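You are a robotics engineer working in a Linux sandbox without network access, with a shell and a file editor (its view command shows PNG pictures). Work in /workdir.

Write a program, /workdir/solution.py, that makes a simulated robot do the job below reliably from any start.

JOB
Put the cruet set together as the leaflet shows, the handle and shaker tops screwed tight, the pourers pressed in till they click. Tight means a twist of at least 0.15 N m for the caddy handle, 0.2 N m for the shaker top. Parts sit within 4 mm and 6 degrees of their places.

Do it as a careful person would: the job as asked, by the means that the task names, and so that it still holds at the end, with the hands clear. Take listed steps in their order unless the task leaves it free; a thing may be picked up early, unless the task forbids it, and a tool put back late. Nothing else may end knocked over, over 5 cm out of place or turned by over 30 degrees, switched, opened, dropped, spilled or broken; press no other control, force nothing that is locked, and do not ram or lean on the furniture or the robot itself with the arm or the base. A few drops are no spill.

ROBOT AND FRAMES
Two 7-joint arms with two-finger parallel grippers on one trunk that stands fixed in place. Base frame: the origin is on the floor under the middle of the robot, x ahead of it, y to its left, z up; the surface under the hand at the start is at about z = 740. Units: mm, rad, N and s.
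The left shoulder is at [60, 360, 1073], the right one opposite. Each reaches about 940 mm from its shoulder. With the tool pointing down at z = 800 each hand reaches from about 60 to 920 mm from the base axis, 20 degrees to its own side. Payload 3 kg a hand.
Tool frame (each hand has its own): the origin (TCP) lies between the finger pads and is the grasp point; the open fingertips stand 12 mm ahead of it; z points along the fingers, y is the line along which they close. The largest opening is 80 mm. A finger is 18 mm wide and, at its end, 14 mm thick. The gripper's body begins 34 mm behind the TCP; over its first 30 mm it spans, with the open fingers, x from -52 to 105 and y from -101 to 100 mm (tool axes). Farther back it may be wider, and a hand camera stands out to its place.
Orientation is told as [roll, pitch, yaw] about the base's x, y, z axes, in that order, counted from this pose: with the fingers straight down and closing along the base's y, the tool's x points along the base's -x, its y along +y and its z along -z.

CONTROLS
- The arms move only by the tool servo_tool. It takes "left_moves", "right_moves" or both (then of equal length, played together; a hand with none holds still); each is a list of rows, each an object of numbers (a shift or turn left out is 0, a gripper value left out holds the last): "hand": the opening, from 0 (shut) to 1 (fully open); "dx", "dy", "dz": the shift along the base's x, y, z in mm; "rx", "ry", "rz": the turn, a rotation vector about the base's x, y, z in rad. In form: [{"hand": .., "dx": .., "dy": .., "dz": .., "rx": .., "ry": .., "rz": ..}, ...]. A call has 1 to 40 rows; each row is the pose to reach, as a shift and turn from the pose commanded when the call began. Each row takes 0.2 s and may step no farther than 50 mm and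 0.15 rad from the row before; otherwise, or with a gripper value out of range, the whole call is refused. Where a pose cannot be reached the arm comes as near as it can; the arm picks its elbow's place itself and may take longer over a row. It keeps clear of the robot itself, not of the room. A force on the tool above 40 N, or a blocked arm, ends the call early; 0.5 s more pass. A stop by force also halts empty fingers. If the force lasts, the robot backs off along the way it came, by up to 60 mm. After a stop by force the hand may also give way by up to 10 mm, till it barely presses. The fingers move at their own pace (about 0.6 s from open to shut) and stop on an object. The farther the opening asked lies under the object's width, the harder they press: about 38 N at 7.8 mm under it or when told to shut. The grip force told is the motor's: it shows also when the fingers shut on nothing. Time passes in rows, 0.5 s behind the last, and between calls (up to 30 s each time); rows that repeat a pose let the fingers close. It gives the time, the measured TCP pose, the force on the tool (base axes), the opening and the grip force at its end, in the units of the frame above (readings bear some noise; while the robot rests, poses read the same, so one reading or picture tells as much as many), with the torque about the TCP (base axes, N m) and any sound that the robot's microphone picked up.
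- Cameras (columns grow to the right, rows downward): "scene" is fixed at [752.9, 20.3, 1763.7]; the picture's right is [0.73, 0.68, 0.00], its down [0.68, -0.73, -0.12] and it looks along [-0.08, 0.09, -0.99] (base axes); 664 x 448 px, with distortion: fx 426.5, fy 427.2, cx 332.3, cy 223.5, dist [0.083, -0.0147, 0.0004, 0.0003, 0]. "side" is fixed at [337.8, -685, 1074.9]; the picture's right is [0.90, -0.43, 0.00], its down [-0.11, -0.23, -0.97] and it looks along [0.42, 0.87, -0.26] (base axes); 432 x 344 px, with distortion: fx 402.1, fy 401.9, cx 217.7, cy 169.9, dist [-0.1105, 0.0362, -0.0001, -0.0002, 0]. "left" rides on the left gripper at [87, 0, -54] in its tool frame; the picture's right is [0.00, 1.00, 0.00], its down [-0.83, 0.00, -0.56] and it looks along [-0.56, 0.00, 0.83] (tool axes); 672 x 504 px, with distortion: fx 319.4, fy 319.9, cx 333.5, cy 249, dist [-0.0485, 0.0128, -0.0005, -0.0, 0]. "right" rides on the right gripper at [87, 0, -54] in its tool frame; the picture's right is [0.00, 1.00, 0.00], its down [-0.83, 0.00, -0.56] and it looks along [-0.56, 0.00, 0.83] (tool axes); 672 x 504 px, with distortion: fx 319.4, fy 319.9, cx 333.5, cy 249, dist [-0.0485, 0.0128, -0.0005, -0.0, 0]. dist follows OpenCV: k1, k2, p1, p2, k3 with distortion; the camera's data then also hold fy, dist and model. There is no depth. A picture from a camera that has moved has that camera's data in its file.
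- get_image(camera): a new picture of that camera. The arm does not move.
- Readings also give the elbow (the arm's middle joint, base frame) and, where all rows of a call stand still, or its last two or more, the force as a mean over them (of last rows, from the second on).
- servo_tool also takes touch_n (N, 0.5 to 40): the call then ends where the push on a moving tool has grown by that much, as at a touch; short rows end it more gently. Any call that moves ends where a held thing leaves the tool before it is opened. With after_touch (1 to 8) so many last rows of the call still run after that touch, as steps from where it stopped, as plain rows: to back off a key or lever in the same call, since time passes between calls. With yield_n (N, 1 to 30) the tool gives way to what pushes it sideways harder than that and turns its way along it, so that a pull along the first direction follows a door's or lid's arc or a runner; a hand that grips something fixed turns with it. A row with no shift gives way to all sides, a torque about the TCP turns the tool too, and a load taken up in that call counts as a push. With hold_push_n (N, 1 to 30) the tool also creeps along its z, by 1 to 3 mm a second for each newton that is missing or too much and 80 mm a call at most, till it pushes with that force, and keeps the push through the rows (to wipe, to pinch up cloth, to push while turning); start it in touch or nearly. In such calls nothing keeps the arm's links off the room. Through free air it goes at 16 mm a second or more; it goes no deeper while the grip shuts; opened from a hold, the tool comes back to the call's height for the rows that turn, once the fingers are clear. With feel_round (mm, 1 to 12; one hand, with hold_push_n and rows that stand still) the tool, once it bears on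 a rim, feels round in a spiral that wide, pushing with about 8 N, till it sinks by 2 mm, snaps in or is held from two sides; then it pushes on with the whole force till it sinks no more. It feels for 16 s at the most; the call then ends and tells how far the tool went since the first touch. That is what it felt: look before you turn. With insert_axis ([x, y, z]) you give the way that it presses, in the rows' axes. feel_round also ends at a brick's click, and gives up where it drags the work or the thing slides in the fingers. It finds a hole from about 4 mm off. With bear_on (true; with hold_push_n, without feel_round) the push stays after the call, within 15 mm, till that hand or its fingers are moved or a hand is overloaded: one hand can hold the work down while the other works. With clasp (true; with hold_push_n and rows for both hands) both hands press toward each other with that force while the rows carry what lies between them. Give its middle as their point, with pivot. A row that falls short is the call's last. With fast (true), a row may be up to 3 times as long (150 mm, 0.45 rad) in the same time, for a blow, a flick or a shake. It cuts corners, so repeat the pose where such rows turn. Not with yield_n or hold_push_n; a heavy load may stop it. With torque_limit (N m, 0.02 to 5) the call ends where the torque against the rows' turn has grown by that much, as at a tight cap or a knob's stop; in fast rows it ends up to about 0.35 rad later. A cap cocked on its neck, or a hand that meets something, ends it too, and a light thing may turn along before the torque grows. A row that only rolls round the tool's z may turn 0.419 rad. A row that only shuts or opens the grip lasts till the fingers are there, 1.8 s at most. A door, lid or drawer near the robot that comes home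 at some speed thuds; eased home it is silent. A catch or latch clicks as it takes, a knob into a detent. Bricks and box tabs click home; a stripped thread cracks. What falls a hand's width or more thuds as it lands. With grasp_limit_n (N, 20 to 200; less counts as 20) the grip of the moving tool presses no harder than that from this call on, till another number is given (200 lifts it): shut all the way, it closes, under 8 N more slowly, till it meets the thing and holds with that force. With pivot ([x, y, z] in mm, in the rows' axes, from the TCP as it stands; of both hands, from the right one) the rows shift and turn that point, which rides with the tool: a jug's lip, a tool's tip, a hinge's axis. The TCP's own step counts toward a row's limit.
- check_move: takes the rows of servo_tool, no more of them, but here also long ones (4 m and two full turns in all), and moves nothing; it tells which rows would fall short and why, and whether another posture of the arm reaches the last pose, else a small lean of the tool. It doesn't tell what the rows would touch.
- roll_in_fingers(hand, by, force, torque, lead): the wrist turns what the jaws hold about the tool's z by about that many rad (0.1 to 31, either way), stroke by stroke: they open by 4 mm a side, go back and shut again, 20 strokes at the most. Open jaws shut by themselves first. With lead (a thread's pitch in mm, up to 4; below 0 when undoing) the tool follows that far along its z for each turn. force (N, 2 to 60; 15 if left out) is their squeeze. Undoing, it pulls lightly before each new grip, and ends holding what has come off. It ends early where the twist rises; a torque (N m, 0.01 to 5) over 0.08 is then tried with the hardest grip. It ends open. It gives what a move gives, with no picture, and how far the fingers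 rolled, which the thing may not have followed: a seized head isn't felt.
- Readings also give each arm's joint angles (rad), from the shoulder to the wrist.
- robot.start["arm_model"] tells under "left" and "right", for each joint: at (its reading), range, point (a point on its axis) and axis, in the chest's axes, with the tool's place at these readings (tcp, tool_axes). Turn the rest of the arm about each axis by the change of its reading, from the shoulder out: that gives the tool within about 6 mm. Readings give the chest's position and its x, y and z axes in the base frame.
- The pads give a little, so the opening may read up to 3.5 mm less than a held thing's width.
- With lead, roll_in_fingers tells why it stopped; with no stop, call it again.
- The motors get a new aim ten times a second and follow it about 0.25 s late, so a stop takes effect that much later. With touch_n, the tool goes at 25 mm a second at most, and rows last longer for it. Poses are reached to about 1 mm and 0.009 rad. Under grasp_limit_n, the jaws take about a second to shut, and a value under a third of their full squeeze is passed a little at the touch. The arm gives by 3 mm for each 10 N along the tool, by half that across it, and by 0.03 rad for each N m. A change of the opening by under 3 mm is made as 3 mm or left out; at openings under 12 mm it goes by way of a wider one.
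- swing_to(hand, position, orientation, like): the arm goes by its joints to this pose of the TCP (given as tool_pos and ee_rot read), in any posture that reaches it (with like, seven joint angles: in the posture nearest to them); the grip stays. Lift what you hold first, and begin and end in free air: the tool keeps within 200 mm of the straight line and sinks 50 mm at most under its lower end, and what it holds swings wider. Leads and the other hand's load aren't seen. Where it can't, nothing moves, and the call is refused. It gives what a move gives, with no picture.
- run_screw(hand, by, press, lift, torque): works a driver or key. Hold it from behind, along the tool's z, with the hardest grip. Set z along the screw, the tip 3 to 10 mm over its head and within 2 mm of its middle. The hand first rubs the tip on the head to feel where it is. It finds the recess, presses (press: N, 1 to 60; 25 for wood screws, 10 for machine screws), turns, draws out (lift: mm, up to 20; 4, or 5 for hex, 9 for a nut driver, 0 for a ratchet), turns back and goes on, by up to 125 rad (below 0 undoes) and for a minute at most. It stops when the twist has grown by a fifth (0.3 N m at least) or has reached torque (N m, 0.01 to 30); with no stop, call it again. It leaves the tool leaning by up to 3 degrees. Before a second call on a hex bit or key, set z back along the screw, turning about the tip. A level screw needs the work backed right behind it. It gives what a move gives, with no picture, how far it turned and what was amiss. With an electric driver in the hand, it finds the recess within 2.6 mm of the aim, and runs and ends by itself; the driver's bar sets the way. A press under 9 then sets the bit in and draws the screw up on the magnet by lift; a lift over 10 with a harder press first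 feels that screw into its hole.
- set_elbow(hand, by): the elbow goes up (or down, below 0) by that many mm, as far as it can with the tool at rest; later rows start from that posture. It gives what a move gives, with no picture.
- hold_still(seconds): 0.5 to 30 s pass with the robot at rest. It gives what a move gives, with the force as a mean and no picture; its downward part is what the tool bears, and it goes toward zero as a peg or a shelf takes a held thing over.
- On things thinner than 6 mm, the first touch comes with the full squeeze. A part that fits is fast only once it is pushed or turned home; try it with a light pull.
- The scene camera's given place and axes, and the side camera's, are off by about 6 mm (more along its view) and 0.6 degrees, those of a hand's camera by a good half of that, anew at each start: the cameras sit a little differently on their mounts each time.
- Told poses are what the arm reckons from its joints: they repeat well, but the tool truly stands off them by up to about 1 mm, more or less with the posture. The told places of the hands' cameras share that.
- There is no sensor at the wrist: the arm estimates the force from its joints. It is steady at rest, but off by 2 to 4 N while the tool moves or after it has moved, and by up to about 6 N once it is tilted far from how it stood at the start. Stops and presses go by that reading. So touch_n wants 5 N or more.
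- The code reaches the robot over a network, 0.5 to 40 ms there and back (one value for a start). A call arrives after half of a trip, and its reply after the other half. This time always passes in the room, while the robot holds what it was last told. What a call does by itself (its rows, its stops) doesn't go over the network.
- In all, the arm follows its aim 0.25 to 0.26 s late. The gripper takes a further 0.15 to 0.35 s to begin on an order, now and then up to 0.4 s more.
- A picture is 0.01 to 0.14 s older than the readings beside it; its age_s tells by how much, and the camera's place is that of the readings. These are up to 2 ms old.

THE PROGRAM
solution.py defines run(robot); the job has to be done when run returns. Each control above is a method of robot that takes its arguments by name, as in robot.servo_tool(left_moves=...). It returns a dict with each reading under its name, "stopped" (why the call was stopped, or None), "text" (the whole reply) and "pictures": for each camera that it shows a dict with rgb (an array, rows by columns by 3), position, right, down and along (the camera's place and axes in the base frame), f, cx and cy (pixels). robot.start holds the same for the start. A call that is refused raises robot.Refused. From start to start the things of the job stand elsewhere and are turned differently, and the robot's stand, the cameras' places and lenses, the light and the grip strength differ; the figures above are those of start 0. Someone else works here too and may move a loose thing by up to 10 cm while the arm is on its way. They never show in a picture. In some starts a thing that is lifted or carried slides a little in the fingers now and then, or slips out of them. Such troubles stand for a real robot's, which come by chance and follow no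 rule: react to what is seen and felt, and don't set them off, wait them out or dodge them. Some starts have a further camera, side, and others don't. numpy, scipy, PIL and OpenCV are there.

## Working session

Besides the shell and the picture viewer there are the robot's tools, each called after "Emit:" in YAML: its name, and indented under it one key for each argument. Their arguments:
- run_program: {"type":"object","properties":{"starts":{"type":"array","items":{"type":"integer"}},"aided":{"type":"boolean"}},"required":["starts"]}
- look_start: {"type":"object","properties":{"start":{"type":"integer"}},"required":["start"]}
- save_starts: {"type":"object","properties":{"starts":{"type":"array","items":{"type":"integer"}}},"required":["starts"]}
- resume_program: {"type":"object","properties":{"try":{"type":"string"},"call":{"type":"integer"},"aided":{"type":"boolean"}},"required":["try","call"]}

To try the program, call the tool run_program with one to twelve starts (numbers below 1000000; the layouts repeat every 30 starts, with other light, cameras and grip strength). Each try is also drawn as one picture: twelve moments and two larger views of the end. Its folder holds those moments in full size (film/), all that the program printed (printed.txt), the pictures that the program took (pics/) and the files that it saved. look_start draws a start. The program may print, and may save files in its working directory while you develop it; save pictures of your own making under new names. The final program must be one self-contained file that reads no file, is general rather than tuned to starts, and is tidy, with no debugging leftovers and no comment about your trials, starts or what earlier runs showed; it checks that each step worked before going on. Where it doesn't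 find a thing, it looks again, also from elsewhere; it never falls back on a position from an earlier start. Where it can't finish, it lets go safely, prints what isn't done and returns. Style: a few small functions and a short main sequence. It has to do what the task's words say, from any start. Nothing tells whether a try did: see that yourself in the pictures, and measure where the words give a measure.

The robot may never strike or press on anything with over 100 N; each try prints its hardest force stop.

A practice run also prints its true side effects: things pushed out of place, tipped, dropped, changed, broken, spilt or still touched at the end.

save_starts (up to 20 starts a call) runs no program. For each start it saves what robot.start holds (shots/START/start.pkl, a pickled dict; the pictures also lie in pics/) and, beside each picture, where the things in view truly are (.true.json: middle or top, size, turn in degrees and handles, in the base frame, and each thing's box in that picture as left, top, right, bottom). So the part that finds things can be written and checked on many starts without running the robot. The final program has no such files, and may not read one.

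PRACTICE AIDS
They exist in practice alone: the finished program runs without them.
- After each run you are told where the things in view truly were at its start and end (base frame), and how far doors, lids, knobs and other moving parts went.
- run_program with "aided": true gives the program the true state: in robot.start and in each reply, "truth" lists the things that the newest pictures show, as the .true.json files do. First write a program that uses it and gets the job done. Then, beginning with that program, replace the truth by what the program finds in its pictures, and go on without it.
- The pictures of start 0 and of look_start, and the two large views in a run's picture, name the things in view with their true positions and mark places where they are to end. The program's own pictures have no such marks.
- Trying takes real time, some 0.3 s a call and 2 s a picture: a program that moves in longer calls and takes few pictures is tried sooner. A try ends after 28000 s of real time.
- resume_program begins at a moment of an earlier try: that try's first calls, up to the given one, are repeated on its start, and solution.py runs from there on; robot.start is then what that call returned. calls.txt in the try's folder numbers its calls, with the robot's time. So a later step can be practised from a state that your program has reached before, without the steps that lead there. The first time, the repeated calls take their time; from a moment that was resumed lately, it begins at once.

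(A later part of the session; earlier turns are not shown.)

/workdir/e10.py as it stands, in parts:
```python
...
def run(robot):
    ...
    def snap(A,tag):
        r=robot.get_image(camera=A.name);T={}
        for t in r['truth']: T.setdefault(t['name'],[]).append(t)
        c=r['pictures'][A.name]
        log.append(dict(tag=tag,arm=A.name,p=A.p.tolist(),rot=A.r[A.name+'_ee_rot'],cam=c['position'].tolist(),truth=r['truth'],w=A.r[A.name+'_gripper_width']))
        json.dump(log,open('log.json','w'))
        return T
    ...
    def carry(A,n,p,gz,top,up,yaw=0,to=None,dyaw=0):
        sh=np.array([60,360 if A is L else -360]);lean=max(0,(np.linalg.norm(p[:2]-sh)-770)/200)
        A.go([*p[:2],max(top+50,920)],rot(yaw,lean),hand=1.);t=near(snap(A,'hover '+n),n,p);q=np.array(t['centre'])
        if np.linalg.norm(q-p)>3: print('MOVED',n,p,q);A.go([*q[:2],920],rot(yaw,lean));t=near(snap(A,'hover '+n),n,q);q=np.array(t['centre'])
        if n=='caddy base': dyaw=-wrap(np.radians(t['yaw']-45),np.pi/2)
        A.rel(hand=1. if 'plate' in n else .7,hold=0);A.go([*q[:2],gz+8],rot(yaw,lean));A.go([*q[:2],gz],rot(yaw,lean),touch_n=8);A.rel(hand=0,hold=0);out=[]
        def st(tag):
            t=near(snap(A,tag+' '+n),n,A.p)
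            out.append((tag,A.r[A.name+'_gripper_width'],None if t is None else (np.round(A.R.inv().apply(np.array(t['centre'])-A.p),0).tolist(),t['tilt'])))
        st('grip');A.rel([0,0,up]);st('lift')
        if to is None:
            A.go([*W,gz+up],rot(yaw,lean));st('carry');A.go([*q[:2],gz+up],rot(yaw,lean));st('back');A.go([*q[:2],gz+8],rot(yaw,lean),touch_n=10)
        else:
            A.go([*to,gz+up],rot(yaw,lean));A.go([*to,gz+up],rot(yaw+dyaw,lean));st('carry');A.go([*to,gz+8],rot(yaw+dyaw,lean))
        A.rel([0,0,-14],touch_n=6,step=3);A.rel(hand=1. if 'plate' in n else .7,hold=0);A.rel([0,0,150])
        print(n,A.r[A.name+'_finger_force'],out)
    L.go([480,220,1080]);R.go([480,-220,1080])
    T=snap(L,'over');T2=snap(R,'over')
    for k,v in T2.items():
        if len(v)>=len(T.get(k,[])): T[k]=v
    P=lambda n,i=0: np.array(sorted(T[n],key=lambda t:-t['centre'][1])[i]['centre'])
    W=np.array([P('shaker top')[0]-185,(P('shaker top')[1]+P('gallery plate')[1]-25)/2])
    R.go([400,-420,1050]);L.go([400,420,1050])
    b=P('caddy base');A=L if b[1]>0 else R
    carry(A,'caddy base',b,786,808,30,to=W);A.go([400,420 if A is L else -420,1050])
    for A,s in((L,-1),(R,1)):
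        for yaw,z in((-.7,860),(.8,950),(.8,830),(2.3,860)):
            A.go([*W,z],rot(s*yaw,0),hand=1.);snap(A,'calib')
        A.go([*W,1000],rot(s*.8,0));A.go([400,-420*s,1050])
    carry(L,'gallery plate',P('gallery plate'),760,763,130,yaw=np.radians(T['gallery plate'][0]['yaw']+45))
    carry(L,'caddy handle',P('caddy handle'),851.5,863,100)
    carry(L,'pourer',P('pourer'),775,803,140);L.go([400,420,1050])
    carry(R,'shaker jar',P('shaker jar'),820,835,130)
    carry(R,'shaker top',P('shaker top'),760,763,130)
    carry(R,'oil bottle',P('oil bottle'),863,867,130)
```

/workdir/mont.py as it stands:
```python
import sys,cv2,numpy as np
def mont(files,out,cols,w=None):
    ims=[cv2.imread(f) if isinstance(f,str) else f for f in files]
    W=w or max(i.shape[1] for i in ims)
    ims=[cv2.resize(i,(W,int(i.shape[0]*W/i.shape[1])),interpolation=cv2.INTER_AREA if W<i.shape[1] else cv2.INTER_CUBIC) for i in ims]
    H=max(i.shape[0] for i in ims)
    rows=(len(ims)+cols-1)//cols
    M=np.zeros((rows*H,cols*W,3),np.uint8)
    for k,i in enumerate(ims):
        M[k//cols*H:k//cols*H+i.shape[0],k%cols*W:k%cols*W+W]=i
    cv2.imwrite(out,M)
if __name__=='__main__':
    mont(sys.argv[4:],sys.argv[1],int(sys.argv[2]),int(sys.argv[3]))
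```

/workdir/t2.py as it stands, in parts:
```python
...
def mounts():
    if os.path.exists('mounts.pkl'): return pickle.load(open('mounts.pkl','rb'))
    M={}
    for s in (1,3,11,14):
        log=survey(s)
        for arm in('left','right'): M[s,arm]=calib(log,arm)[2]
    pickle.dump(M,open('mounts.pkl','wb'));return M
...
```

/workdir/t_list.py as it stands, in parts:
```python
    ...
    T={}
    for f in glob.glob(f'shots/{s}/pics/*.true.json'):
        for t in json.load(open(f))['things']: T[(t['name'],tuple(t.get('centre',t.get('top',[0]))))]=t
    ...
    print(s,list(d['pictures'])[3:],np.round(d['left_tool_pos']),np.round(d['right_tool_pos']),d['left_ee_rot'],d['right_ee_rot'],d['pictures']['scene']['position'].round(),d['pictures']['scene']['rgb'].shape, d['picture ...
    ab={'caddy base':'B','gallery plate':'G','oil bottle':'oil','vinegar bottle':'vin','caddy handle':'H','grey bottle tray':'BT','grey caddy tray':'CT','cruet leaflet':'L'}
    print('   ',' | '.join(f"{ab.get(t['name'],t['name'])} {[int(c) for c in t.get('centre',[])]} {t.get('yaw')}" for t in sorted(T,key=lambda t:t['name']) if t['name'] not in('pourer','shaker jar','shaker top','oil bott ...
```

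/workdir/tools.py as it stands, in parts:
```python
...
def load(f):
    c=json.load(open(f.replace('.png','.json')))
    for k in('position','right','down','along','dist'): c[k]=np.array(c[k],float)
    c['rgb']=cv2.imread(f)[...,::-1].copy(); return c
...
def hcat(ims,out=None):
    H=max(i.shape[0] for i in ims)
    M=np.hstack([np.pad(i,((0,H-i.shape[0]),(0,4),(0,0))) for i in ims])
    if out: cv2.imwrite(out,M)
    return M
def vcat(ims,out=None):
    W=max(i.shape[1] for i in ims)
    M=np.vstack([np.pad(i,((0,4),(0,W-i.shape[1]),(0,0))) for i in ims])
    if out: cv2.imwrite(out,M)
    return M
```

```bash
cd /workdir && cp p_vision.py old_vision.py && cat > p_vision.py <<'EOF'
"""Assembles the cruet set: base, gallery plate, handle, jars, shaker tops, bottles, pourers.

Lengths are in mm and angles in rad. A part's place is the middle of its foot. A hand's pose is
[x, y, z, roll, pitch, yaw]; with all angles at zero the fingers point down and the camera is at the back.
"""
from dataclasses import dataclass

import cv2
import numpy as np
from scipy.spatial.distance import cdist
from scipy.spatial.transform import Rotation as Rot

UP = np.array([0.0, 0.0, 1.0])
TABLE = 740.0


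def heading(angle):
    return np.array([np.cos(angle), np.sin(angle), 0.0])


def azimuth(vector):
    return np.arctan2(vector[1], vector[0])


def span(vector):
    return np.hypot(vector[0], vector[1])


def wrap(angle, period=2 * np.pi):
    return (angle + period / 2) % period - period / 2


def spin(yaw, pitch=0.0):
    return Rot.from_euler("ZY", [yaw, pitch])


# ---------------------------------------------------------------- shapes

def solid(profile, half=0.0, at=(0.0, 0.0), spacing=3.0):
    """Edge points of a (radius, height) profile swept round an axis, or round a square of that half width.

    A row holds the place, the edge's direction, the normals of its two faces, and 1 for a crease.
    """
    profile = np.array(profile, float)
    steps = np.diff(profile, axis=0)
    faces = steps[:, ::-1] * [1, -1] / np.hypot(*steps.T)[:, None]
    centre, rows = np.array([*at, 0.0]), []

    def normal(face, angle):
        return face[0] * heading(angle) + face[1] * UP

    for (r, z), below, above in zip(profile[1:-1], faces, faces[1:]):
        count = max(3, round(r * np.pi / 2 / spacing))
        for side in np.arange(4) * np.pi / 2:
            out, along = heading(side), heading(side + np.pi / 2)
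            rim = [(half * out + s * along, side) for s in np.arange(spacing / 2 - half, half, spacing)]
            rim += [(half * (out + along), side + (k + 0.5) / count * np.pi / 2) for k in range(count)]
            rows += [[*(centre + p + r * heading(a) + z * UP), *heading(a + np.pi / 2),
                      *normal(below, a), *normal(above, a), below @ above < 0.86] for p, a in rim]
    for start, step, face in zip(profile, steps, faces):
        count = round(abs(step[1]) / spacing) if face[0] > 0 and not half else 0
        for r, z in (start + step * (k + 0.5) / count for k in range(count)):
            rows += [[*(centre + r * heading(a) + z * UP), *normal(step / np.hypot(*step), a),
                      *normal(face, a - np.pi / 24), *normal(face, a + np.pi / 24), 0]
                     for a in np.arange(24) * np.pi / 12]
    return np.array(rows)


def bore(radius, height, at):
    return solid([(radius + 5, height), (radius, height), (radius, 0), (radius + 5, 0)], at=at, spacing=4)


@dataclass(eq=False)
class Kind:
    """What is known of one sort of part."""
    edges: np.ndarray
    grip: float                 # height of the grasp point over the foot
    width: float                # the opening when it is held there
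    floor: float                # height of its foot as it is laid out
    tint: tuple = (-1, 1, -1)   # least and most red over green, least green over blue
    period: float = 0.0         # the turn after which it looks the same; 0 if it is round
    profile: np.ndarray = None


def turned(profile, *facts, mouth=(), **more):
    edges = solid([(0, 0), *profile, *(mouth or [(0, profile[-1][1])])])
    return Kind(edges, *facts, profile=np.array(profile, float), **more)


BOTTLE = [(21, 0), (23, 2), (23, 85), (18.5, 94), (11.5, 105.5), (11.5, 122)]
BASE = Kind(solid([(0, 0), (30, 0), (30, 16), (0, 16)], half=45, spacing=5), 46, 23.5, TABLE, (-0.01, 0.09, 0.07), np.pi / 2)
PLATE = Kind(np.vstack([solid([(0, 0), (28.7, 0), (28.7, 7.4), (0, 7.4)], half=43.3, spacing=4)]
                       + [bore(r, 7, (39 * x, 39 * y)) for r, x, y in ((24.2, -1, 1), (24.2, 1, -1), (20, 1, 1), (20, -1, -1))]),
             5, 65, 755, (0.06, 1, 0.06), np.pi)
HANDLE = turned([(10.5, 0), (10.5, 13), (6, 20), (6, 95), (14.5, 99), (14.5, 113), (10, 118)], 106.5, 28.8, 745, (0, 1, 0.05))
JAR = turned([(16, 0), (19, 3), (19, 74.5), (15, 78.5), (15, 90)], 75, 37.3, 745, mouth=[(13, 90), (13, 88)])
TOP = turned([(19, 0), (19, 14.8), (16.1, 18)], 15, 37, 745, mouth=[(1.4, 18), (1.4, 16)])
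OIL = turned(BOTTLE, 118, 22.5, 745, (-1, -0.05, 0.1), mouth=[(8, 122), (8, 120)])
VINEGAR = turned(BOTTLE, 118, 22.5, 745, (0.0, 1, 0.08), mouth=[(8, 122), (8, 120)])
POURER = turned([(6.5, 0), (8, 14), (11.5, 14), (11.5, 23), (9, 25), (4.5, 25), (2.5, 56)], 28, 21.6, 747, mouth=[(1.6, 56), (1.6, 55)])


# ---------------------------------------------------------------- seeing

class View:
    """One picture, with the camera's place corrected by the mount's measured shift and turn."""

    def __init__(self, data, mount=np.zeros(6)):
        self.data, self.mount = data, np.array(mount, float)
        self.axes = np.array([data["right"], data["down"], data["along"]], float)
        self.eye = data["position"] + self.mount[:3] @ self.axes
        self.rgb = cv2.GaussianBlur(data["rgb"].astype(np.float32), (0, 0), 0.7)
        self.rgb *= 100 / np.median(self.rgb.max(axis=2))
        gx, gy = (cv2.Sobel(self.rgb, cv2.CV_32F, *d, scale=1 / 8) for d in ((1, 0), (0, 1)))
        xx, yy, xy = (gx * gx).sum(2), (gy * gy).sum(2), (gx * gy).sum(2)
        strength = xx + yy + 12 * np.median(xx + yy) + 6
        self.grain = np.dstack([xx - yy, 2 * xy]) / strength[..., None]

    def project(self, points, mount=None):
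        mount = self.mount if mount is None else mount
        axes = Rot.from_rotvec(mount[3:]).as_matrix() @ self.axes
        q = (points - (self.data["position"] + mount[:3] @ self.axes)) @ axes.T
        depth = np.maximum(q[..., 2], 1.0)
        x, y = np.clip(q[..., 0] / depth, -2, 2), np.clip(q[..., 1] / depth, -2, 2)
        k1, k2, p1, p2, k3 = self.data.get("dist", np.zeros(5))
        r = x * x + y * y
        scale = 1 + r * (k1 + r * (k2 + r * k3))
        u = x * scale + 2 * p1 * x * y + p2 * (r + 2 * x * x)
        v = y * scale + 2 * p2 * x * y + p1 * (r + 2 * y * y)
        return np.stack([self.data["f"] * u + self.data["cx"],
                         self.data.get("fy", self.data["f"]) * v + self.data["cy"]], -1)

    def outline(self, kind, place, turn):
        """The part's edge points that the camera sees, with their unit normals in the picture."""
        eye = turn.inv().apply(self.eye - place)
        first, second = (((eye - kind.edges[:, :3]) * kind.edges[:, k:k + 3]).sum(1) > 0 for k in (6, 9))
        seen = kind.edges[(first != second) | (first & (kind.edges[:, 12] > 0))]
        if kind.profile is not None:
            rays = seen[:, :3] + np.geomspace(0.01, 0.4, 16)[:, None, None] * (eye - seen[:, :3])
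            girth = np.interp(rays[..., 2], kind.profile[:, 1], kind.profile[:, 0], 0, 0)
            seen = seen[(np.hypot(rays[..., 0], rays[..., 1]) > girth - 0.7).all(0)]
        points = place + turn.apply(seen[:, :3])
        along = self.project(points + 0.1 * turn.apply(seen[:, 3:6])) - self.project(points)
        return seen[:, :3], along[:, ::-1] * [1, -1] / (np.hypot(*along.T)[:, None] + 1e-12)


def sample(image, pixels):
    return cv2.remap(image, pixels.astype(np.float32), None, cv2.INTER_LINEAR, borderMode=cv2.BORDER_CONSTANT)


def agreement(view, kind, places, turn, grain=None, most=1000):
    """How well the picture's edges run along the part's outline, at each of some neighbouring places."""
    points, normals = view.outline(kind, places.mean(0), turn)
    some = np.linspace(0, len(points) - 1, min(most, len(points))).astype(int)
    found = sample(view.grain if grain is None else grain, view.project(places[:, None] + turn.apply(points[some])))
    nx, ny = normals[some].T
    return (found[..., 0] * (nx * nx - ny * ny) + found[..., 1] * 2 * nx * ny).mean(1)


def nearest_edges(view, pixels, normals, reach):
    """For each point the distance along its normal to the best edge within reach, and that edge's weight."""
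    steps = np.arange(-reach - 1, reach + 1.01, 0.5)
    colours = sample(view.rgb, pixels[:, None] + steps[None, :, None] * normals[:, None])
    slope = np.linalg.norm(colours[:, 2:] - colours[:, :-2], axis=2)
    peak = (slope[:, 1:-1] >= slope[:, :-2]) & (slope[:, 1:-1] > slope[:, 2:])
    merit = peak * slope[:, 1:-1] * np.exp(-(steps[2:-2] / reach) ** 2)
    rows, best = np.arange(len(pixels)), merit.argmax(1)
    left, mid, right = (slope[rows, best + k] for k in range(3))
    offset = steps[best + 2] + 0.25 * (right - left) / np.maximum(2 * mid - left - right, 1e-6)
    inside = (colours.sum(2) > 0).all(1) & (merit.max(1) > 0)
    return np.where(inside, offset, 0), inside * mid ** 2 / (mid ** 2 + 30)


def refine(views, kind, place, turn, freedom, reaches=(4, 2, 2), mount_freedom=(0,) * 6):
    """Fits the part's outline to the pictures' edges; a freedom is how far each shift or turn may well be off.

    Returns the place, the turn and the change of the camera's mount.
    """
    scale = np.array([*freedom, *mount_freedom], float)
    free = np.eye(12)[scale > 0] * scale
    x = np.zeros(len(free))

    def state(x):
        change = x @ free
        return place + change[:3], Rot.from_rotvec(change[3:6]) * turn, change[6:]

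    def pixels(view, points, x):
        p, r, mount = state(x)
        return view.project(p + r.apply(points), view.mount + mount)

    for reach in reaches:
        slopes, gaps, weights = [], [], []
        for view in views:
            points, normals = view.outline(kind, *state(x)[:2])
            now = pixels(view, points, x)
            gap, weight = nearest_edges(view, now, normals, reach)
            slopes.append(np.array([((pixels(view, points, x + d) - now) * normals).sum(1) / 1e-3
                                    for d in 1e-3 * np.eye(len(x))]).T)
            gaps.append(gap)
            weights.append(weight)
        slopes, gaps, weights = np.vstack(slopes), np.hstack(gaps), np.hstack(weights)
        step = np.zeros(len(x))
        for spread in np.geomspace(reach, max(0.4, reach / 5), 8):
            w = weights / (1 + ((gaps - slopes @ step) / spread) ** 2) ** 2
            step = np.linalg.solve(slopes.T @ (w[:, None] * slopes) + np.eye(len(x)), slopes.T @ (w * gaps) - x)
        x = x + step
    return state(x)


def tinted(view, kind, places, turn):
    """Whether the picture has the part's colour where the part would be, at each place."""
    probes = [30 * heading(a) + 10 * UP for a in np.arange(4) * np.pi / 2] if kind.period else \
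        np.outer([0.4, 0.6, 0.7, 0.9], kind.profile[-1, 1] * UP)
    colour = np.median(sample(view.rgb, view.project(places[:, None] + turn.apply(probes))), axis=1)
    red, green, blue = colour.T / np.maximum(colour.sum(1), 1)
    return (kind.tint[0] < red - green) & (red - green < kind.tint[1]) & (green - blue > kind.tint[2]) & (green > 0)


def search(view, kind, centre, radius, turns, step=3.0, count=6):
    """The best matches (agreement, place, turn) of a part whose foot is level with the centre, best first."""
    grain = cv2.GaussianBlur(view.grain, (0, 0), 0.4 * step * view.data["f"] / np.linalg.norm(view.eye - centre))
    side = np.arange(-7.5, 8) * step
    tile = np.array([(x, y, 0) for x in side for y in side])
    ticks = np.arange(-np.ceil(radius / 16 / step), np.ceil(radius / 16 / step) + 1) * 16 * step
    rough = []
    for places in (centre + tile + (x, y, 0) for x in ticks for y in ticks):
        places = places[span((places - centre).T) <= radius]
        for turn in turns if len(places) else ():
            likely = places[tinted(view, kind, places, turn)]
            if len(likely):
                scores = agreement(view, kind, likely, turn, grain, most=120)
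                rough.append((scores.max(), likely[scores.argmax()], turn))
    rough.sort(key=lambda match: -match[0])
    found = []
    while rough and len(found) < count:
        _, place, turn = first = rough[0]
        rough = [m for m in rough if span(m[1] - first[1]) > 12 or (m[2] * first[2].inv()).magnitude() > 0.3]
        place, turn, _ = refine([view], kind, place, turn, (3, 3, 0, 0, 0, 0.1))
        found.append((agreement(view, kind, place[None], turn)[0], place, turn))
    return sorted(found, key=lambda match: -match[0])
EOF
cat > data.py <<'EOF'
import json,glob,numpy as np,cv2,pickle,os
from tools import load,hcat,vcat
from p_vision import *
np.set_printoptions(precision=2,suppress=True,linewidth=200)
KINDS={'caddy base':BASE,'gallery plate':PLATE,'caddy handle':HANDLE,'shaker jar':JAR,'shaker top':TOP,'oil bottle':OIL,'vinegar bottle':VINEGAR,'pourer':POURER}
HEIGHT={'caddy base':68,'gallery plate':8,'caddy handle':118,'shaker jar':90,'shaker top':18,'oil bottle':122,'vinegar bottle':122,'pourer':56}
def survey(s,run='014'):
    d=f'runs/{run}_start{s}/';log=json.load(open(d+'log.json'))
    fs=[f for f in sorted(glob.glob(d+'pics/*.png')) if '/000_' not in f]
    assert len(fs)==len(log),(len(fs),len(log))
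    for e,f in zip(log,fs): e['file']=f
    return log
def things(truth,name):
    return [(np.array(t['centre'])-[0,0,HEIGHT[name]/2],spin(np.radians(t['yaw'])),t) for t in truth if t['name']==name]
def draw(v,kind,p,r,size=None,sc=4,gain=1.4,pad=12):
    pts,n=v.outline(kind,p,r);uv=v.project(p+r.apply(pts))
    lo=np.maximum(uv.min(0)-pad,0).astype(int);hi=np.minimum(uv.max(0)+pad,v.rgb.shape[1::-1]).astype(int)
    if size: sc=size/max(hi-lo)
    im=np.clip(v.data['rgb'][lo[1]:hi[1],lo[0]:hi[0],::-1]*gain,0,255).astype(np.uint8)
    im=cv2.resize(im,None,fx=sc,fy=sc,interpolation=cv2.INTER_CUBIC)
    for q in (uv-lo+.5)*sc-.5: cv2.circle(im,tuple(int(c) for c in np.round(q*16)),16,(0,0,255),-1,cv2.LINE_AA,4)
    return cv2.rotate(im,cv2.ROTATE_180)
def shot(s,cam):
    f=f'shots/{s}/pics/000_{cam}.png';T=json.load(open(f.replace('.png','.true.json')))
    return View(load(f)),(T if isinstance(T,list) else T['things'])
def mounts(): return pickle.load(open('mounts.pkl','rb'))
EOF
cat > t5.py <<'EOF'
from data import *
import time
for s in (1,2,3,4,11,14):
    log=survey(s)
    for name,K in KINDS.items():
        e=log[0 if K in(BASE,PLATE,HANDLE,POURER) else 1];v=View(load(e['file']))
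        t0=time.time()
        turns=[spin(a) for a in np.arange(0,K.period,.15)] or [spin(0)]
        f=search(v,K,np.array([680,e['p'][1],K.floor]),300,turns)
        tr=things(e['truth'],name)
        print(s,name,'%.1fs'%(time.time()-t0),' '.join('%.2f%s'%(a,'*' if min(span(p-t[0]) for t in tr)<12 else '(%d,%d)'%tuple(p[:2])) for a,p,r in f))
EOF
python3 t5.py
```

```text
1 caddy base 1.0s 0.92* 0.92* 0.53(694,377) 0.53* 0.49* 0.47(677,306)
1 gallery plate 1.4s 0.87* 0.66* 0.36* 0.35(696,358) 0.29(696,292) 0.27*
1 caddy handle 0.1s 0.63* 0.26(648,291) 0.22(605,361) 0.21(718,169) 0.20(701,284) 0.15(721,140)
1 shaker jar 0.4s 0.48* 0.41* 0.40(859,-398) 0.35(832,-389) 0.32(762,-132) 0.29(797,-226)
1 shaker top 0.4s 0.73* 0.68* 0.41(805,-384) 0.35(804,-120) 0.31(787,-125) 0.29(917,-43)
1 oil bottle 0.1s 0.51* 0.29(846,-117) 0.28(729,-139) 0.01(743,-148) -0.10(780,-150)
1 vinegar bottle 0.1s 0.44* 0.25(864,-228) 0.17(746,45) 0.17(857,-65) 0.12(736,-218) 0.09(781,-246)
1 pourer 0.4s 0.36* 0.35(771,231) 0.30* 0.21(891,266) 0.20(918,241) 0.16(781,103)
2 caddy base 0.8s 0.91* 0.91* 0.55(672,208) 0.38(685,5) 0.38(676,232) 0.38(685,5)
2 gallery plate 1.2s 0.86* 0.64* 0.31* 0.31(676,221) 0.24(676,203) 0.18(670,216)
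2 caddy handle 0.1s 0.54* 0.24(644,196) 0.18(646,66) 0.17(660,278) 0.16(683,215) 0.13(631,270)
2 shaker jar 0.4s 0.39* 0.34* 0.32(808,-214) 0.31(790,-311) 0.30(808,-314) 0.29(862,-217)
2 shaker top 0.4s 0.67* 0.62* 0.36(814,-484) 0.29(696,-28) 0.28(979,-216) 0.25(945,-116)
2 oil bottle 0.1s 0.40* 0.34(876,-213) 0.30* 0.30(744,-210) 0.04(847,-335) -0.02(804,-193)
2 vinegar bottle 0.1s 0.37* 0.23(848,-323) 0.17(646,-49) 0.12(933,-122) 0.12(630,-75) 0.11(667,-89)
2 pourer 0.4s 0.33(899,106) 0.32* 0.31(796,141) 0.30(790,215) 0.22(582,269) 0.21(704,-52)
3 caddy base 0.9s 0.92* 0.45(584,256) 0.45(584,256) 0.43(581,197) 0.39(582,192) 0.39(574,5)
3 gallery plate 1.5s 0.90* 0.63* 0.61* 0.30(588,263) 0.28(589,245) 0.25*
3 caddy handle 0.2s 0.56* 0.24(542,200) 0.23(518,274) 0.22(580,268) 0.19(605,189) 0.18(567,61)
3 shaker jar 0.4s 0.32(534,-219) 0.31(701,-222) 0.30(707,-320) 0.29(761,-487) 0.29* 0.29(532,-298)
3 shaker top 0.4s 0.63* 0.59* 0.34(702,-221) 0.33(815,-138) 0.30(710,-482) 0.25(891,-128)
3 oil bottle 0.1s 0.45* 0.22(673,-217) 0.17(647,-226) 0.16(754,-221) 0.09(783,58)
3 vinegar bottle 0.1s 0.50* 0.23(751,-335) 0.15(514,-4) 0.15(484,-30) 0.13(560,-78) 0.08(573,-49)
3 pourer 0.5s 0.53* 0.39* 0.29(685,140) 0.23(567,-31) 0.22(522,326) 0.20(543,197)
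4 caddy base 1.0s 0.93* 0.52(654,52) 0.51(654,68) 0.47(635,362) 0.43* 0.41(649,300)
4 gallery plate 1.3s 0.87* 0.62* 0.32* 0.31* 0.29* 0.27(641,346)
4 caddy handle 0.2s 0.66* 0.24(799,287) 0.21(619,303) 0.19(661,295) 0.18(599,355) 0.16(623,285)
4 shaker jar 0.5s 0.41(755,-241) 0.36* 0.36(755,-143) 0.34(565,-159) 0.32(564,-237) 0.31*
4 shaker top 0.4s 0.68* 0.66* 0.42(750,-247) 0.42(764,-386) 0.34(738,-487) 0.31(649,60)
4 oil bottle 0.1s 0.41* 0.21(801,-131) 0.19(735,-147) 0.17(699,-148) 0.16(813,-244) 0.05(800,-255)
4 vinegar bottle 0.1s 0.47* 0.27(581,46) 0.25(703,-244) 0.23(803,-244) 0.18(566,31) 0.15(644,-4)
4 pourer 0.3s 0.36* 0.33(766,280) 0.29* 0.25(662,49) 0.23(596,215) 0.21(640,73)
11 caddy base 0.6s 0.89* 0.89* 0.56(735,433) 0.45(733,438) 0.44(723,433) 0.38(702,97)
11 gallery plate 0.8s 0.83* 0.61* 0.42* 0.41* 0.38* 0.28(716,98)
11 caddy handle 0.1s 0.61* 0.38(849,325) 0.20(673,163) 0.18(949,93) 0.18(895,336) 0.18(687,348)
11 shaker jar 0.4s 0.39* 0.38* 0.36(867,-392) 0.32(869,-339) 0.30(848,-172) 0.27(845,-333)
11 shaker top 0.4s 0.62* 0.62* 0.38(861,-331) 0.37(831,-176) 0.34(830,-436) 0.32(881,-425)
11 oil bottle 0.1s 0.39* 0.27(777,-91) 0.23(893,-48) 0.19(751,-97) 0.09(925,-155) 0.02(788,-100)
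11 vinegar bottle 0.1s 0.44* 0.28(910,-167) 0.16(663,61) 0.09(665,39) 0.08(740,-461) 0.07(679,-13)
11 pourer 0.4s 0.35(843,322) 0.29(742,86) 0.28(910,358) 0.28(950,84) 0.26* 0.19(964,254)
14 caddy base 0.8s 0.93* 0.93* 0.63(695,259) 0.56(693,261) 0.55(805,-32) 0.48(786,-61)
14 gallery plate 1.4s 0.90* 0.68* 0.44* 0.37* 0.34* 0.32*
14 caddy handle 0.1s 0.66* 0.19(728,67) 0.19(783,54) 0.17(849,162) 0.15(725,37) 0.12(656,281)
14 shaker jar 0.4s 0.46* 0.40* 0.34(809,-308) 0.32(722,-183) 0.31(896,-253) 0.27(615,-306)
14 shaker top 0.4s 0.61* 0.59* 0.41(807,-482) 0.35(897,-255) 0.34(875,-255) 0.26(907,-152)
14 oil bottle 0.1s 0.40* 0.28(733,-218) 0.19(848,-212) 0.10(824,-295) 0.07(871,-311) -0.02(814,-195)
14 vinegar bottle 0.1s 0.51* 0.24(830,-168) 0.21(854,-317) 0.15(750,-302) 0.14(856,-164) 0.13(729,-78)
14 pourer 0.4s 0.42* 0.32* 0.30(812,166) 0.26(612,325) 0.20(630,129) 0.18(771,337)
```

```bash
cd /workdir && cat > t6.py <<'EOF'
from data import *
import time
M=mounts()
for name,K in KINDS.items():
  if K in (BASE,PLATE): continue
  for s in (1,2,3,4,11,14):
    log=survey(s)
    for e in log:
      if e['tag']=='hover '+name or (K is VINEGAR and e['tag']=='hover oil bottle') or (K is JAR and e['tag']=='hover shaker top') or (K is POURER and e['tag']=='hover gallery plate'):
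        v=View(load(e['file']),M.get((s,e['arm']),np.zeros(6)))
        t0=time.time()
        f=search(v,K,np.array([*e['p'][:2],K.floor]),200,[spin(0)],step=2.5)
        tr=things(e['truth'],name)
        def who(p):
            t=min(e['truth'],key=lambda t:span(p-t['centre']))
            return t['name'].split()[-1] if span(p-t['centre'])<25 else '%d,%d'%tuple(p[:2]-e['p'][:2])
        print(s,name,e['tag'].split()[-1],'%.1fs'%(time.time()-t0),' '.join('%.2f%s'%(a,'*' if min(span(p-t[0]) for t in tr)<8 else '(%s)'%who(p)) for a,p,r in f))
EOF
python3 t6.py
```

```text
1 caddy handle handle 0.1s 0.67* 0.15(tray) 0.14(-35,57) 0.14(-63,39) 0.09(71,-178) 0.09(tray)
2 caddy handle handle 0.1s 0.63* 0.11(-66,34) 0.09(46,-178) 0.06(-84,19) 0.05(64,-189) 0.04(-76,71)
3 caddy handle handle 0.1s 0.70* 0.14(-49,45) 0.13(tray) 0.11(58,-179) 0.07(-96,50) 0.07(-40,111)
4 caddy handle handle 0.1s 0.61* 0.19(-80,21) 0.11(26,-11) 0.09(-46,-114) 0.07(tray) 0.06(-59,31)
11 caddy handle handle 0.1s 0.61* 0.12(-56,43) 0.11(-80,33) 0.11(38,13) 0.07(37,-168) 0.05(-63,61)
14 caddy handle handle 0.1s 0.74* 0.21(-79,27) 0.15(-56,38) 0.09(handle) 0.08(115,-122) 0.03(-66,93)
1 shaker jar jar 0.2s 0.50* 0.49* 0.37(bottle) 0.31(123,12) 0.28(bottle) 0.26(top)
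1 shaker jar top 0.2s 0.55* 0.38* 0.36(bottle) 0.32(bottle) 0.27(jar) 0.26(-21,-62)
2 shaker jar jar 0.2s 0.50* 0.42* 0.34(bottle) 0.29(45,-4) 0.28(bottle) 0.26(125,-6)
2 shaker jar top 0.2s 0.49* 0.37* 0.25(bottle) 0.23(bottle) 0.23(jar) 0.20(bottle)
3 shaker jar jar 0.3s 0.35* 0.32(44,-1) 0.31(bottle) 0.28(175,82) 0.26* 0.22(bottle)
3 shaker jar top 0.2s 0.42* 0.38* 0.25(jar) 0.23(bottle) 0.18(114,0) 0.15(bottle)
4 shaker jar jar 0.2s 0.36* 0.36(bottle) 0.34(44,0) 0.30* 0.28(bottle) 0.27(bottle)
4 shaker jar top 0.2s 0.49* 0.46* 0.25(bottle) 0.24(bottle) 0.21(jar) 0.18(-26,-61)
11 shaker jar jar 0.3s 0.47* 0.40* 0.36(bottle) 0.27(54,46) 0.27(bottle) 0.26(48,8)
11 shaker jar top 0.3s 0.48* 0.36(bottle) 0.32* 0.29(121,-63) 0.23(93,51) 0.22(-20,-61)
14 shaker jar jar 0.2s 0.48* 0.41* 0.32(bottle) 0.30(44,6) 0.25(top) 0.23(173,-34)
14 shaker jar top 0.2s 0.48* 0.35(bottle) 0.31(jar) 0.25(jar) 0.24(123,-72) 0.22(137,53)
1 shaker top top 0.1s 0.80* 0.76* 0.38(bottle) 0.35(bottle) 0.33(bottle) 0.31(bottle)
2 shaker top top 0.1s 0.68* 0.66* 0.29(bottle) 0.25(jar) 0.22(-16,46) 0.20(bottle)
3 shaker top top 0.1s 0.61* 0.60* 0.26(bottle) 0.25(bottle) 0.23(189,41) 0.23(bottle)
4 shaker top top 0.1s 0.68* 0.62* 0.32(bottle) 0.27(bottle) 0.23(-19,43) 0.19(98,126)
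11 shaker top top 0.1s 0.74* 0.69* 0.35(bottle) 0.33(bottle) 0.30(bottle) 0.24(bottle)
14 shaker top top 0.1s 0.66* 0.65* 0.34(bottle) 0.29(bottle) 0.25(jar) 0.23(bottle)
1 oil bottle bottle 0.0s 0.68* 0.19(bottle) 0.16(bottle) -0.02(bottle) -0.05(bottle)
2 oil bottle bottle 0.1s 0.52* 0.25(bottle) 0.08(bottle) 0.06(bottle) 0.02(28,-150) -0.00(bottle)
3 oil bottle bottle 0.0s 0.48* 0.11(33,8) 0.08(44,-143) 0.08(bottle) 0.07(bottle)
4 oil bottle bottle 0.0s 0.32* 0.20(bottle) 0.07(bottle) 0.06(bottle) -0.01(-98,104)
11 oil bottle bottle 0.1s 0.60* 0.33(bottle) 0.15(72,13) 0.10(74,-139) 0.09(-47,1) -0.00(bottle)
14 oil bottle bottle 0.1s 0.60* 0.22(bottle) 0.16(bottle) 0.15(55,-132) 0.04(91,61) 0.04(68,-136)
1 vinegar bottle bottle 0.1s 0.73* 0.32(bottle) 0.17(44,-139) 0.14(60,-135) 0.13(60,-152) 0.11(-20,-61)
2 vinegar bottle bottle 0.1s 0.55* 0.15(-29,-78) 0.11(132,74) 0.10(24,-126) 0.10(-40,-56) 0.09(86,50)
3 vinegar bottle bottle 0.1s 0.51* 0.19(31,-125) 0.15(74,87) 0.13(-23,-81) 0.09(45,-143) 0.08(58,78)
4 vinegar bottle bottle 0.1s 0.41* 0.31(bottle) 0.13(-36,128) 0.13(88,92) 0.13(-20,-78) 0.12(-21,146)
11 vinegar bottle bottle 0.1s 0.62* 0.22(64,-129) 0.18(-30,-76) 0.13(64,-148) 0.13(72,116) 0.08(37,99)
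14 vinegar bottle bottle 0.1s 0.65* 0.25(bottle) 0.13(60,-136) 0.13(87,46) 0.11(47,36) 0.09(-20,-63)
1 pourer plate 0.2s 0.55* 0.48* 0.17(36,24) 0.13(handle) 0.12(-20,61) 0.11(-34,-22)
1 pourer pourer 0.2s 0.66* 0.65* 0.19(handle) 0.14(tray) 0.14(78,-111) 0.12(-58,14)
2 pourer plate 0.2s 0.47(pourer) 0.46(pourer) 0.21(103,-61) 0.13(11,58) 0.12(-28,-34) 0.10(-59,21)
2 pourer pourer 0.2s 0.57* 0.52* 0.16(-85,-23) 0.16(handle) 0.13(tray) 0.12(-57,18)
3 pourer plate 0.2s 0.57* 0.54* 0.22(handle) 0.18(-32,-27) 0.15(29,27) 0.15(-46,40)
3 pourer pourer 0.2s 0.64* 0.64* 0.21(handle) 0.16(tray) 0.15(73,-116) 0.14(-62,5)
4 pourer plate 0.2s 0.52* 0.47* 0.19(handle) 0.17(20,56) 0.15(-53,31) 0.14(-54,-82)
4 pourer pourer 0.2s 0.65* 0.55* 0.20(handle) 0.16(-46,19) 0.13(-76,-24) 0.10(tray)
11 pourer plate 0.2s 0.49* 0.47* 0.18(-29,-29) 0.16(handle) 0.15(25,33) 0.14(pourer)
11 pourer pourer 0.1s 0.56* 0.53* 0.13(handle) 0.12(80,-110) 0.12(-74,10) 0.10(tray)
14 pourer plate 0.2s 0.58* 0.55* 0.20(handle) 0.19(27,52) 0.12(-25,-34) 0.11(-46,23)
14 pourer pourer 0.1s 0.69* 0.62* 0.20(handle) 0.17(tray) 0.16(-58,-6) 0.14(-39,23)
```

```bash
cd /workdir && cat > t7.py <<'EOF'
from data import *
M=mounts();rows=[]
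for s in (3,4,14):
    log=survey(s);ims=[]
    for e in log:
      if e['tag'] in('hover shaker jar','hover shaker top'):
        v=View(load(e['file']),M.get((s,e['arm']),np.zeros(6)))
        for p,r,t in things(e['truth'],'shaker jar'):
            a,p,r=search(v,JAR,p,8,[spin(0)],step=2)[0]
            pts,n=v.outline(JAR,p,r);uv=v.project(p+pts);lo=np.maximum(uv.min(0)-10,0).astype(int);hi=(uv.max(0)+10).astype(int)
            im=v.data['rgb'][lo[1]:hi[1],lo[0]:hi[0],::-1];im=np.clip(im*(110/np.median(im)),0,255).astype(np.uint8)
            im=cv2.rotate(cv2.resize(im,None,fx=3,fy=3,interpolation=cv2.INTER_CUBIC),cv2.ROTATE_180).copy();cv2.putText(im,'%.2f'%a,(3,20),0,.7,(0,255,255),2);ims.append(im)
    rows.append(hcat(ims))
vcat(rows,'v/a.png')
EOF
python3 t7.py
```

```text
(no output)
```

View /workdir/v/a.png

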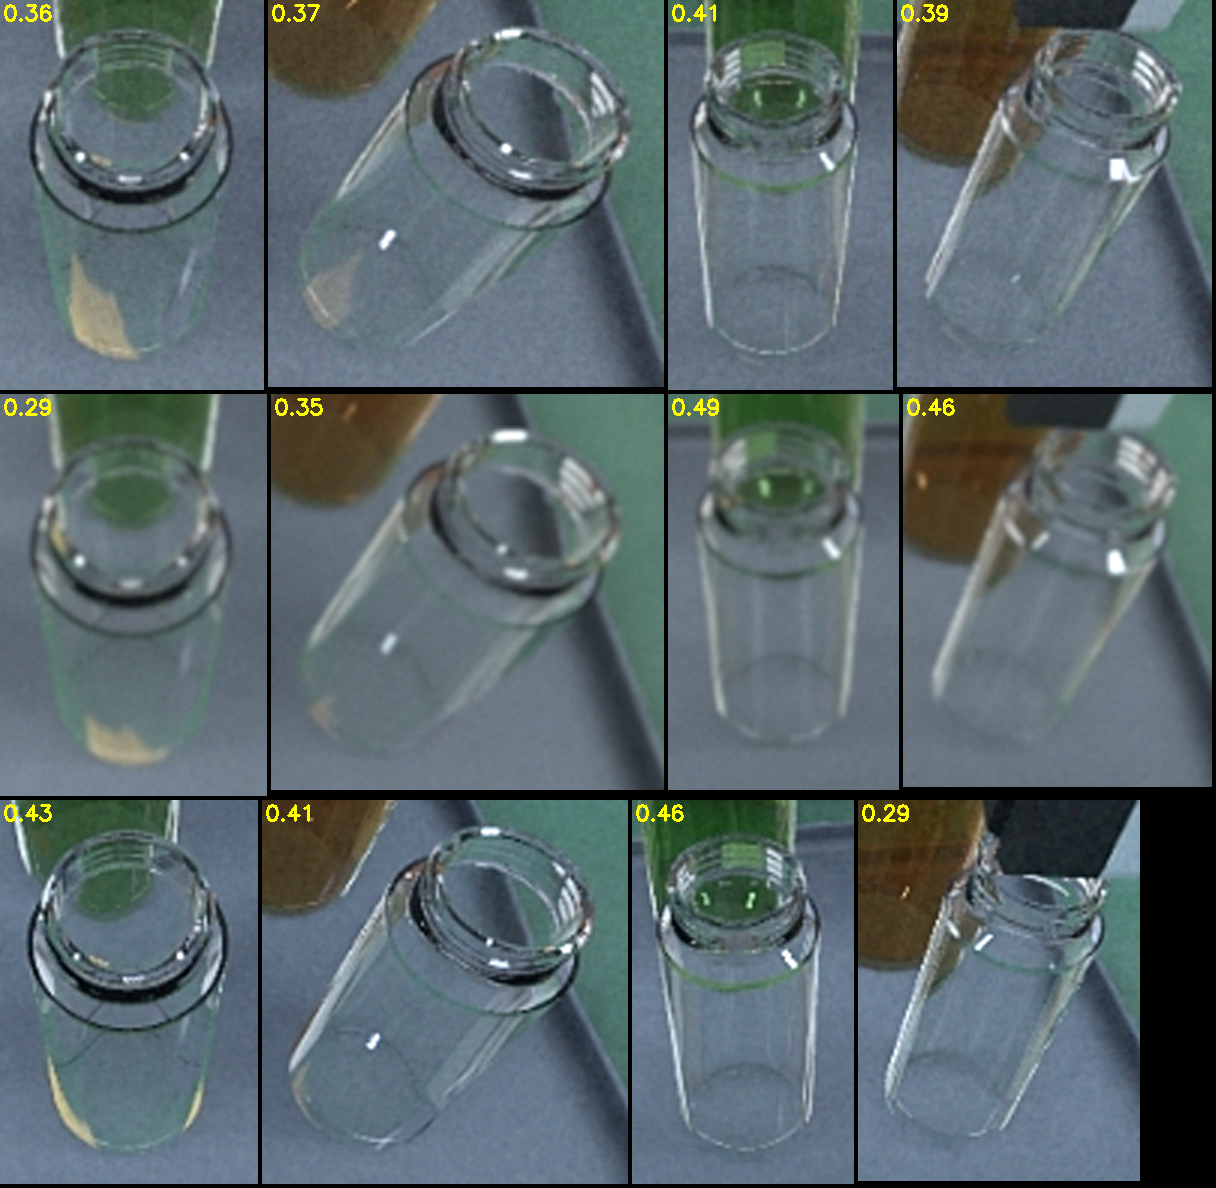

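```bash
cd /workdir && cat > t8.py <<'EOF'
from data import *
import sys
M=mounts()
def grain(v,sig,k,c):
    gx, gy = (cv2.Sobel(v.rgb, cv2.CV_32F, *d, scale=1 / 8) for d in ((1, 0), (0, 1)))
    T=np.dstack([(gx * gx).sum(2), (gy * gy).sum(2), (gx * gy).sum(2)])
    if sig: T=cv2.GaussianBlur(T,(0,0),sig)
    xx,yy,xy=T.transpose(2,0,1)
    v.grain=np.dstack([xx - yy, 2 * xy]) / (xx + yy + k * np.median(xx + yy) + c)[..., None]
for par in ((0,12,6),(1,12,6),(1,4,2),(1,2,1),(.7,3,1),(1.5,2,1)):
  out=[]
  for name,tags in(('shaker jar',('over',)),('shaker jar',('hover shaker jar',)),('shaker jar',('hover shaker top',)),('pourer',('over',)),('oil bottle',('over','hover oil bottle')),('shaker top',('over',))):
    K=KINDS[name];T=[];F=[]
    for s in (1,2,3,4,11,14):
      log=survey(s)
      for e in log:
        if e['tag'] in tags and e['arm']==('left' if K is POURER else 'right'):
          v=View(load(e['file']),M.get((s,e['arm']),np.zeros(6)));grain(v,*par)
          tr=things(e['truth'],name)
          f=search(v,K,np.array([*np.mean([t[0] for t in tr],0)[:2],K.floor]),170,[spin(0)],step=2.5,count=8)
          other=[np.array(t['centre']) for t in e['truth'] if t['name']!=name and 'tray' not in t['name']]
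          T.append(min(max([a for a,p,r in f if span(p-t[0])<12]+[0]) for t in tr))
          F.append(max([a for a,p,r in f if min(span(p-t[0]) for t in tr)>30 and min(span(p-o) for o in other)>30]+[0]))
    out.append('%.2f/%.2f v %.2f/%.2f'%(min(T),np.mean(T),max(F),np.mean(F)))
  print(par,' | '.join(out))
EOF
python3 t8.py
```

```text
(0, 12, 6) 0.28/0.34 v 0.34/0.32 | 0.29/0.39 v 0.35/0.27 | 0.31/0.39 v 0.32/0.27 | 0.00/0.25 v 0.28/0.23 | 0.32/0.48 v 0.34/0.14 | 0.62/0.65 v 0.29/0.25
(1, 12, 6) 0.00/0.30 v 0.36/0.33 | 0.31/0.43 v 0.37/0.31 | 0.38/0.42 v 0.36/0.28 | 0.00/0.24 v 0.27/0.21 | 0.34/0.49 v 0.33/0.16 | 0.62/0.65 v 0.29/0.25
(1, 4, 2) 0.34/0.39 v 0.41/0.38 | 0.40/0.51 v 0.43/0.34 | 0.42/0.47 v 0.39/0.32 | 0.00/0.25 v 0.31/0.24 | 0.42/0.55 v 0.37/0.17 | 0.69/0.71 v 0.33/0.29
(1, 2, 1) 0.37/0.41 v 0.46/0.41 | 0.46/0.55 v 0.46/0.37 | 0.44/0.50 v 0.44/0.35 | 0.00/0.26 v 0.33/0.26 | 0.43/0.57 v 0.38/0.18 | 0.70/0.73 v 0.35/0.32
(0.7, 3, 1) 0.36/0.42 v 0.41/0.39 | 0.43/0.53 v 0.45/0.34 | 0.42/0.49 v 0.41/0.33 | 0.00/0.28 v 0.30/0.25 | 0.43/0.57 v 0.38/0.17 | 0.71/0.73 v 0.35/0.32
(1.5, 2, 1) 0.35/0.39 v 0.48/0.39 | 0.44/0.53 v 0.46/0.38 | 0.00/0.41 v 0.46/0.37 | 0.00/0.22 v 0.32/0.26 | 0.40/0.54 v 0.39/0.21 | 0.68/0.72 v 0.42/0.34
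```

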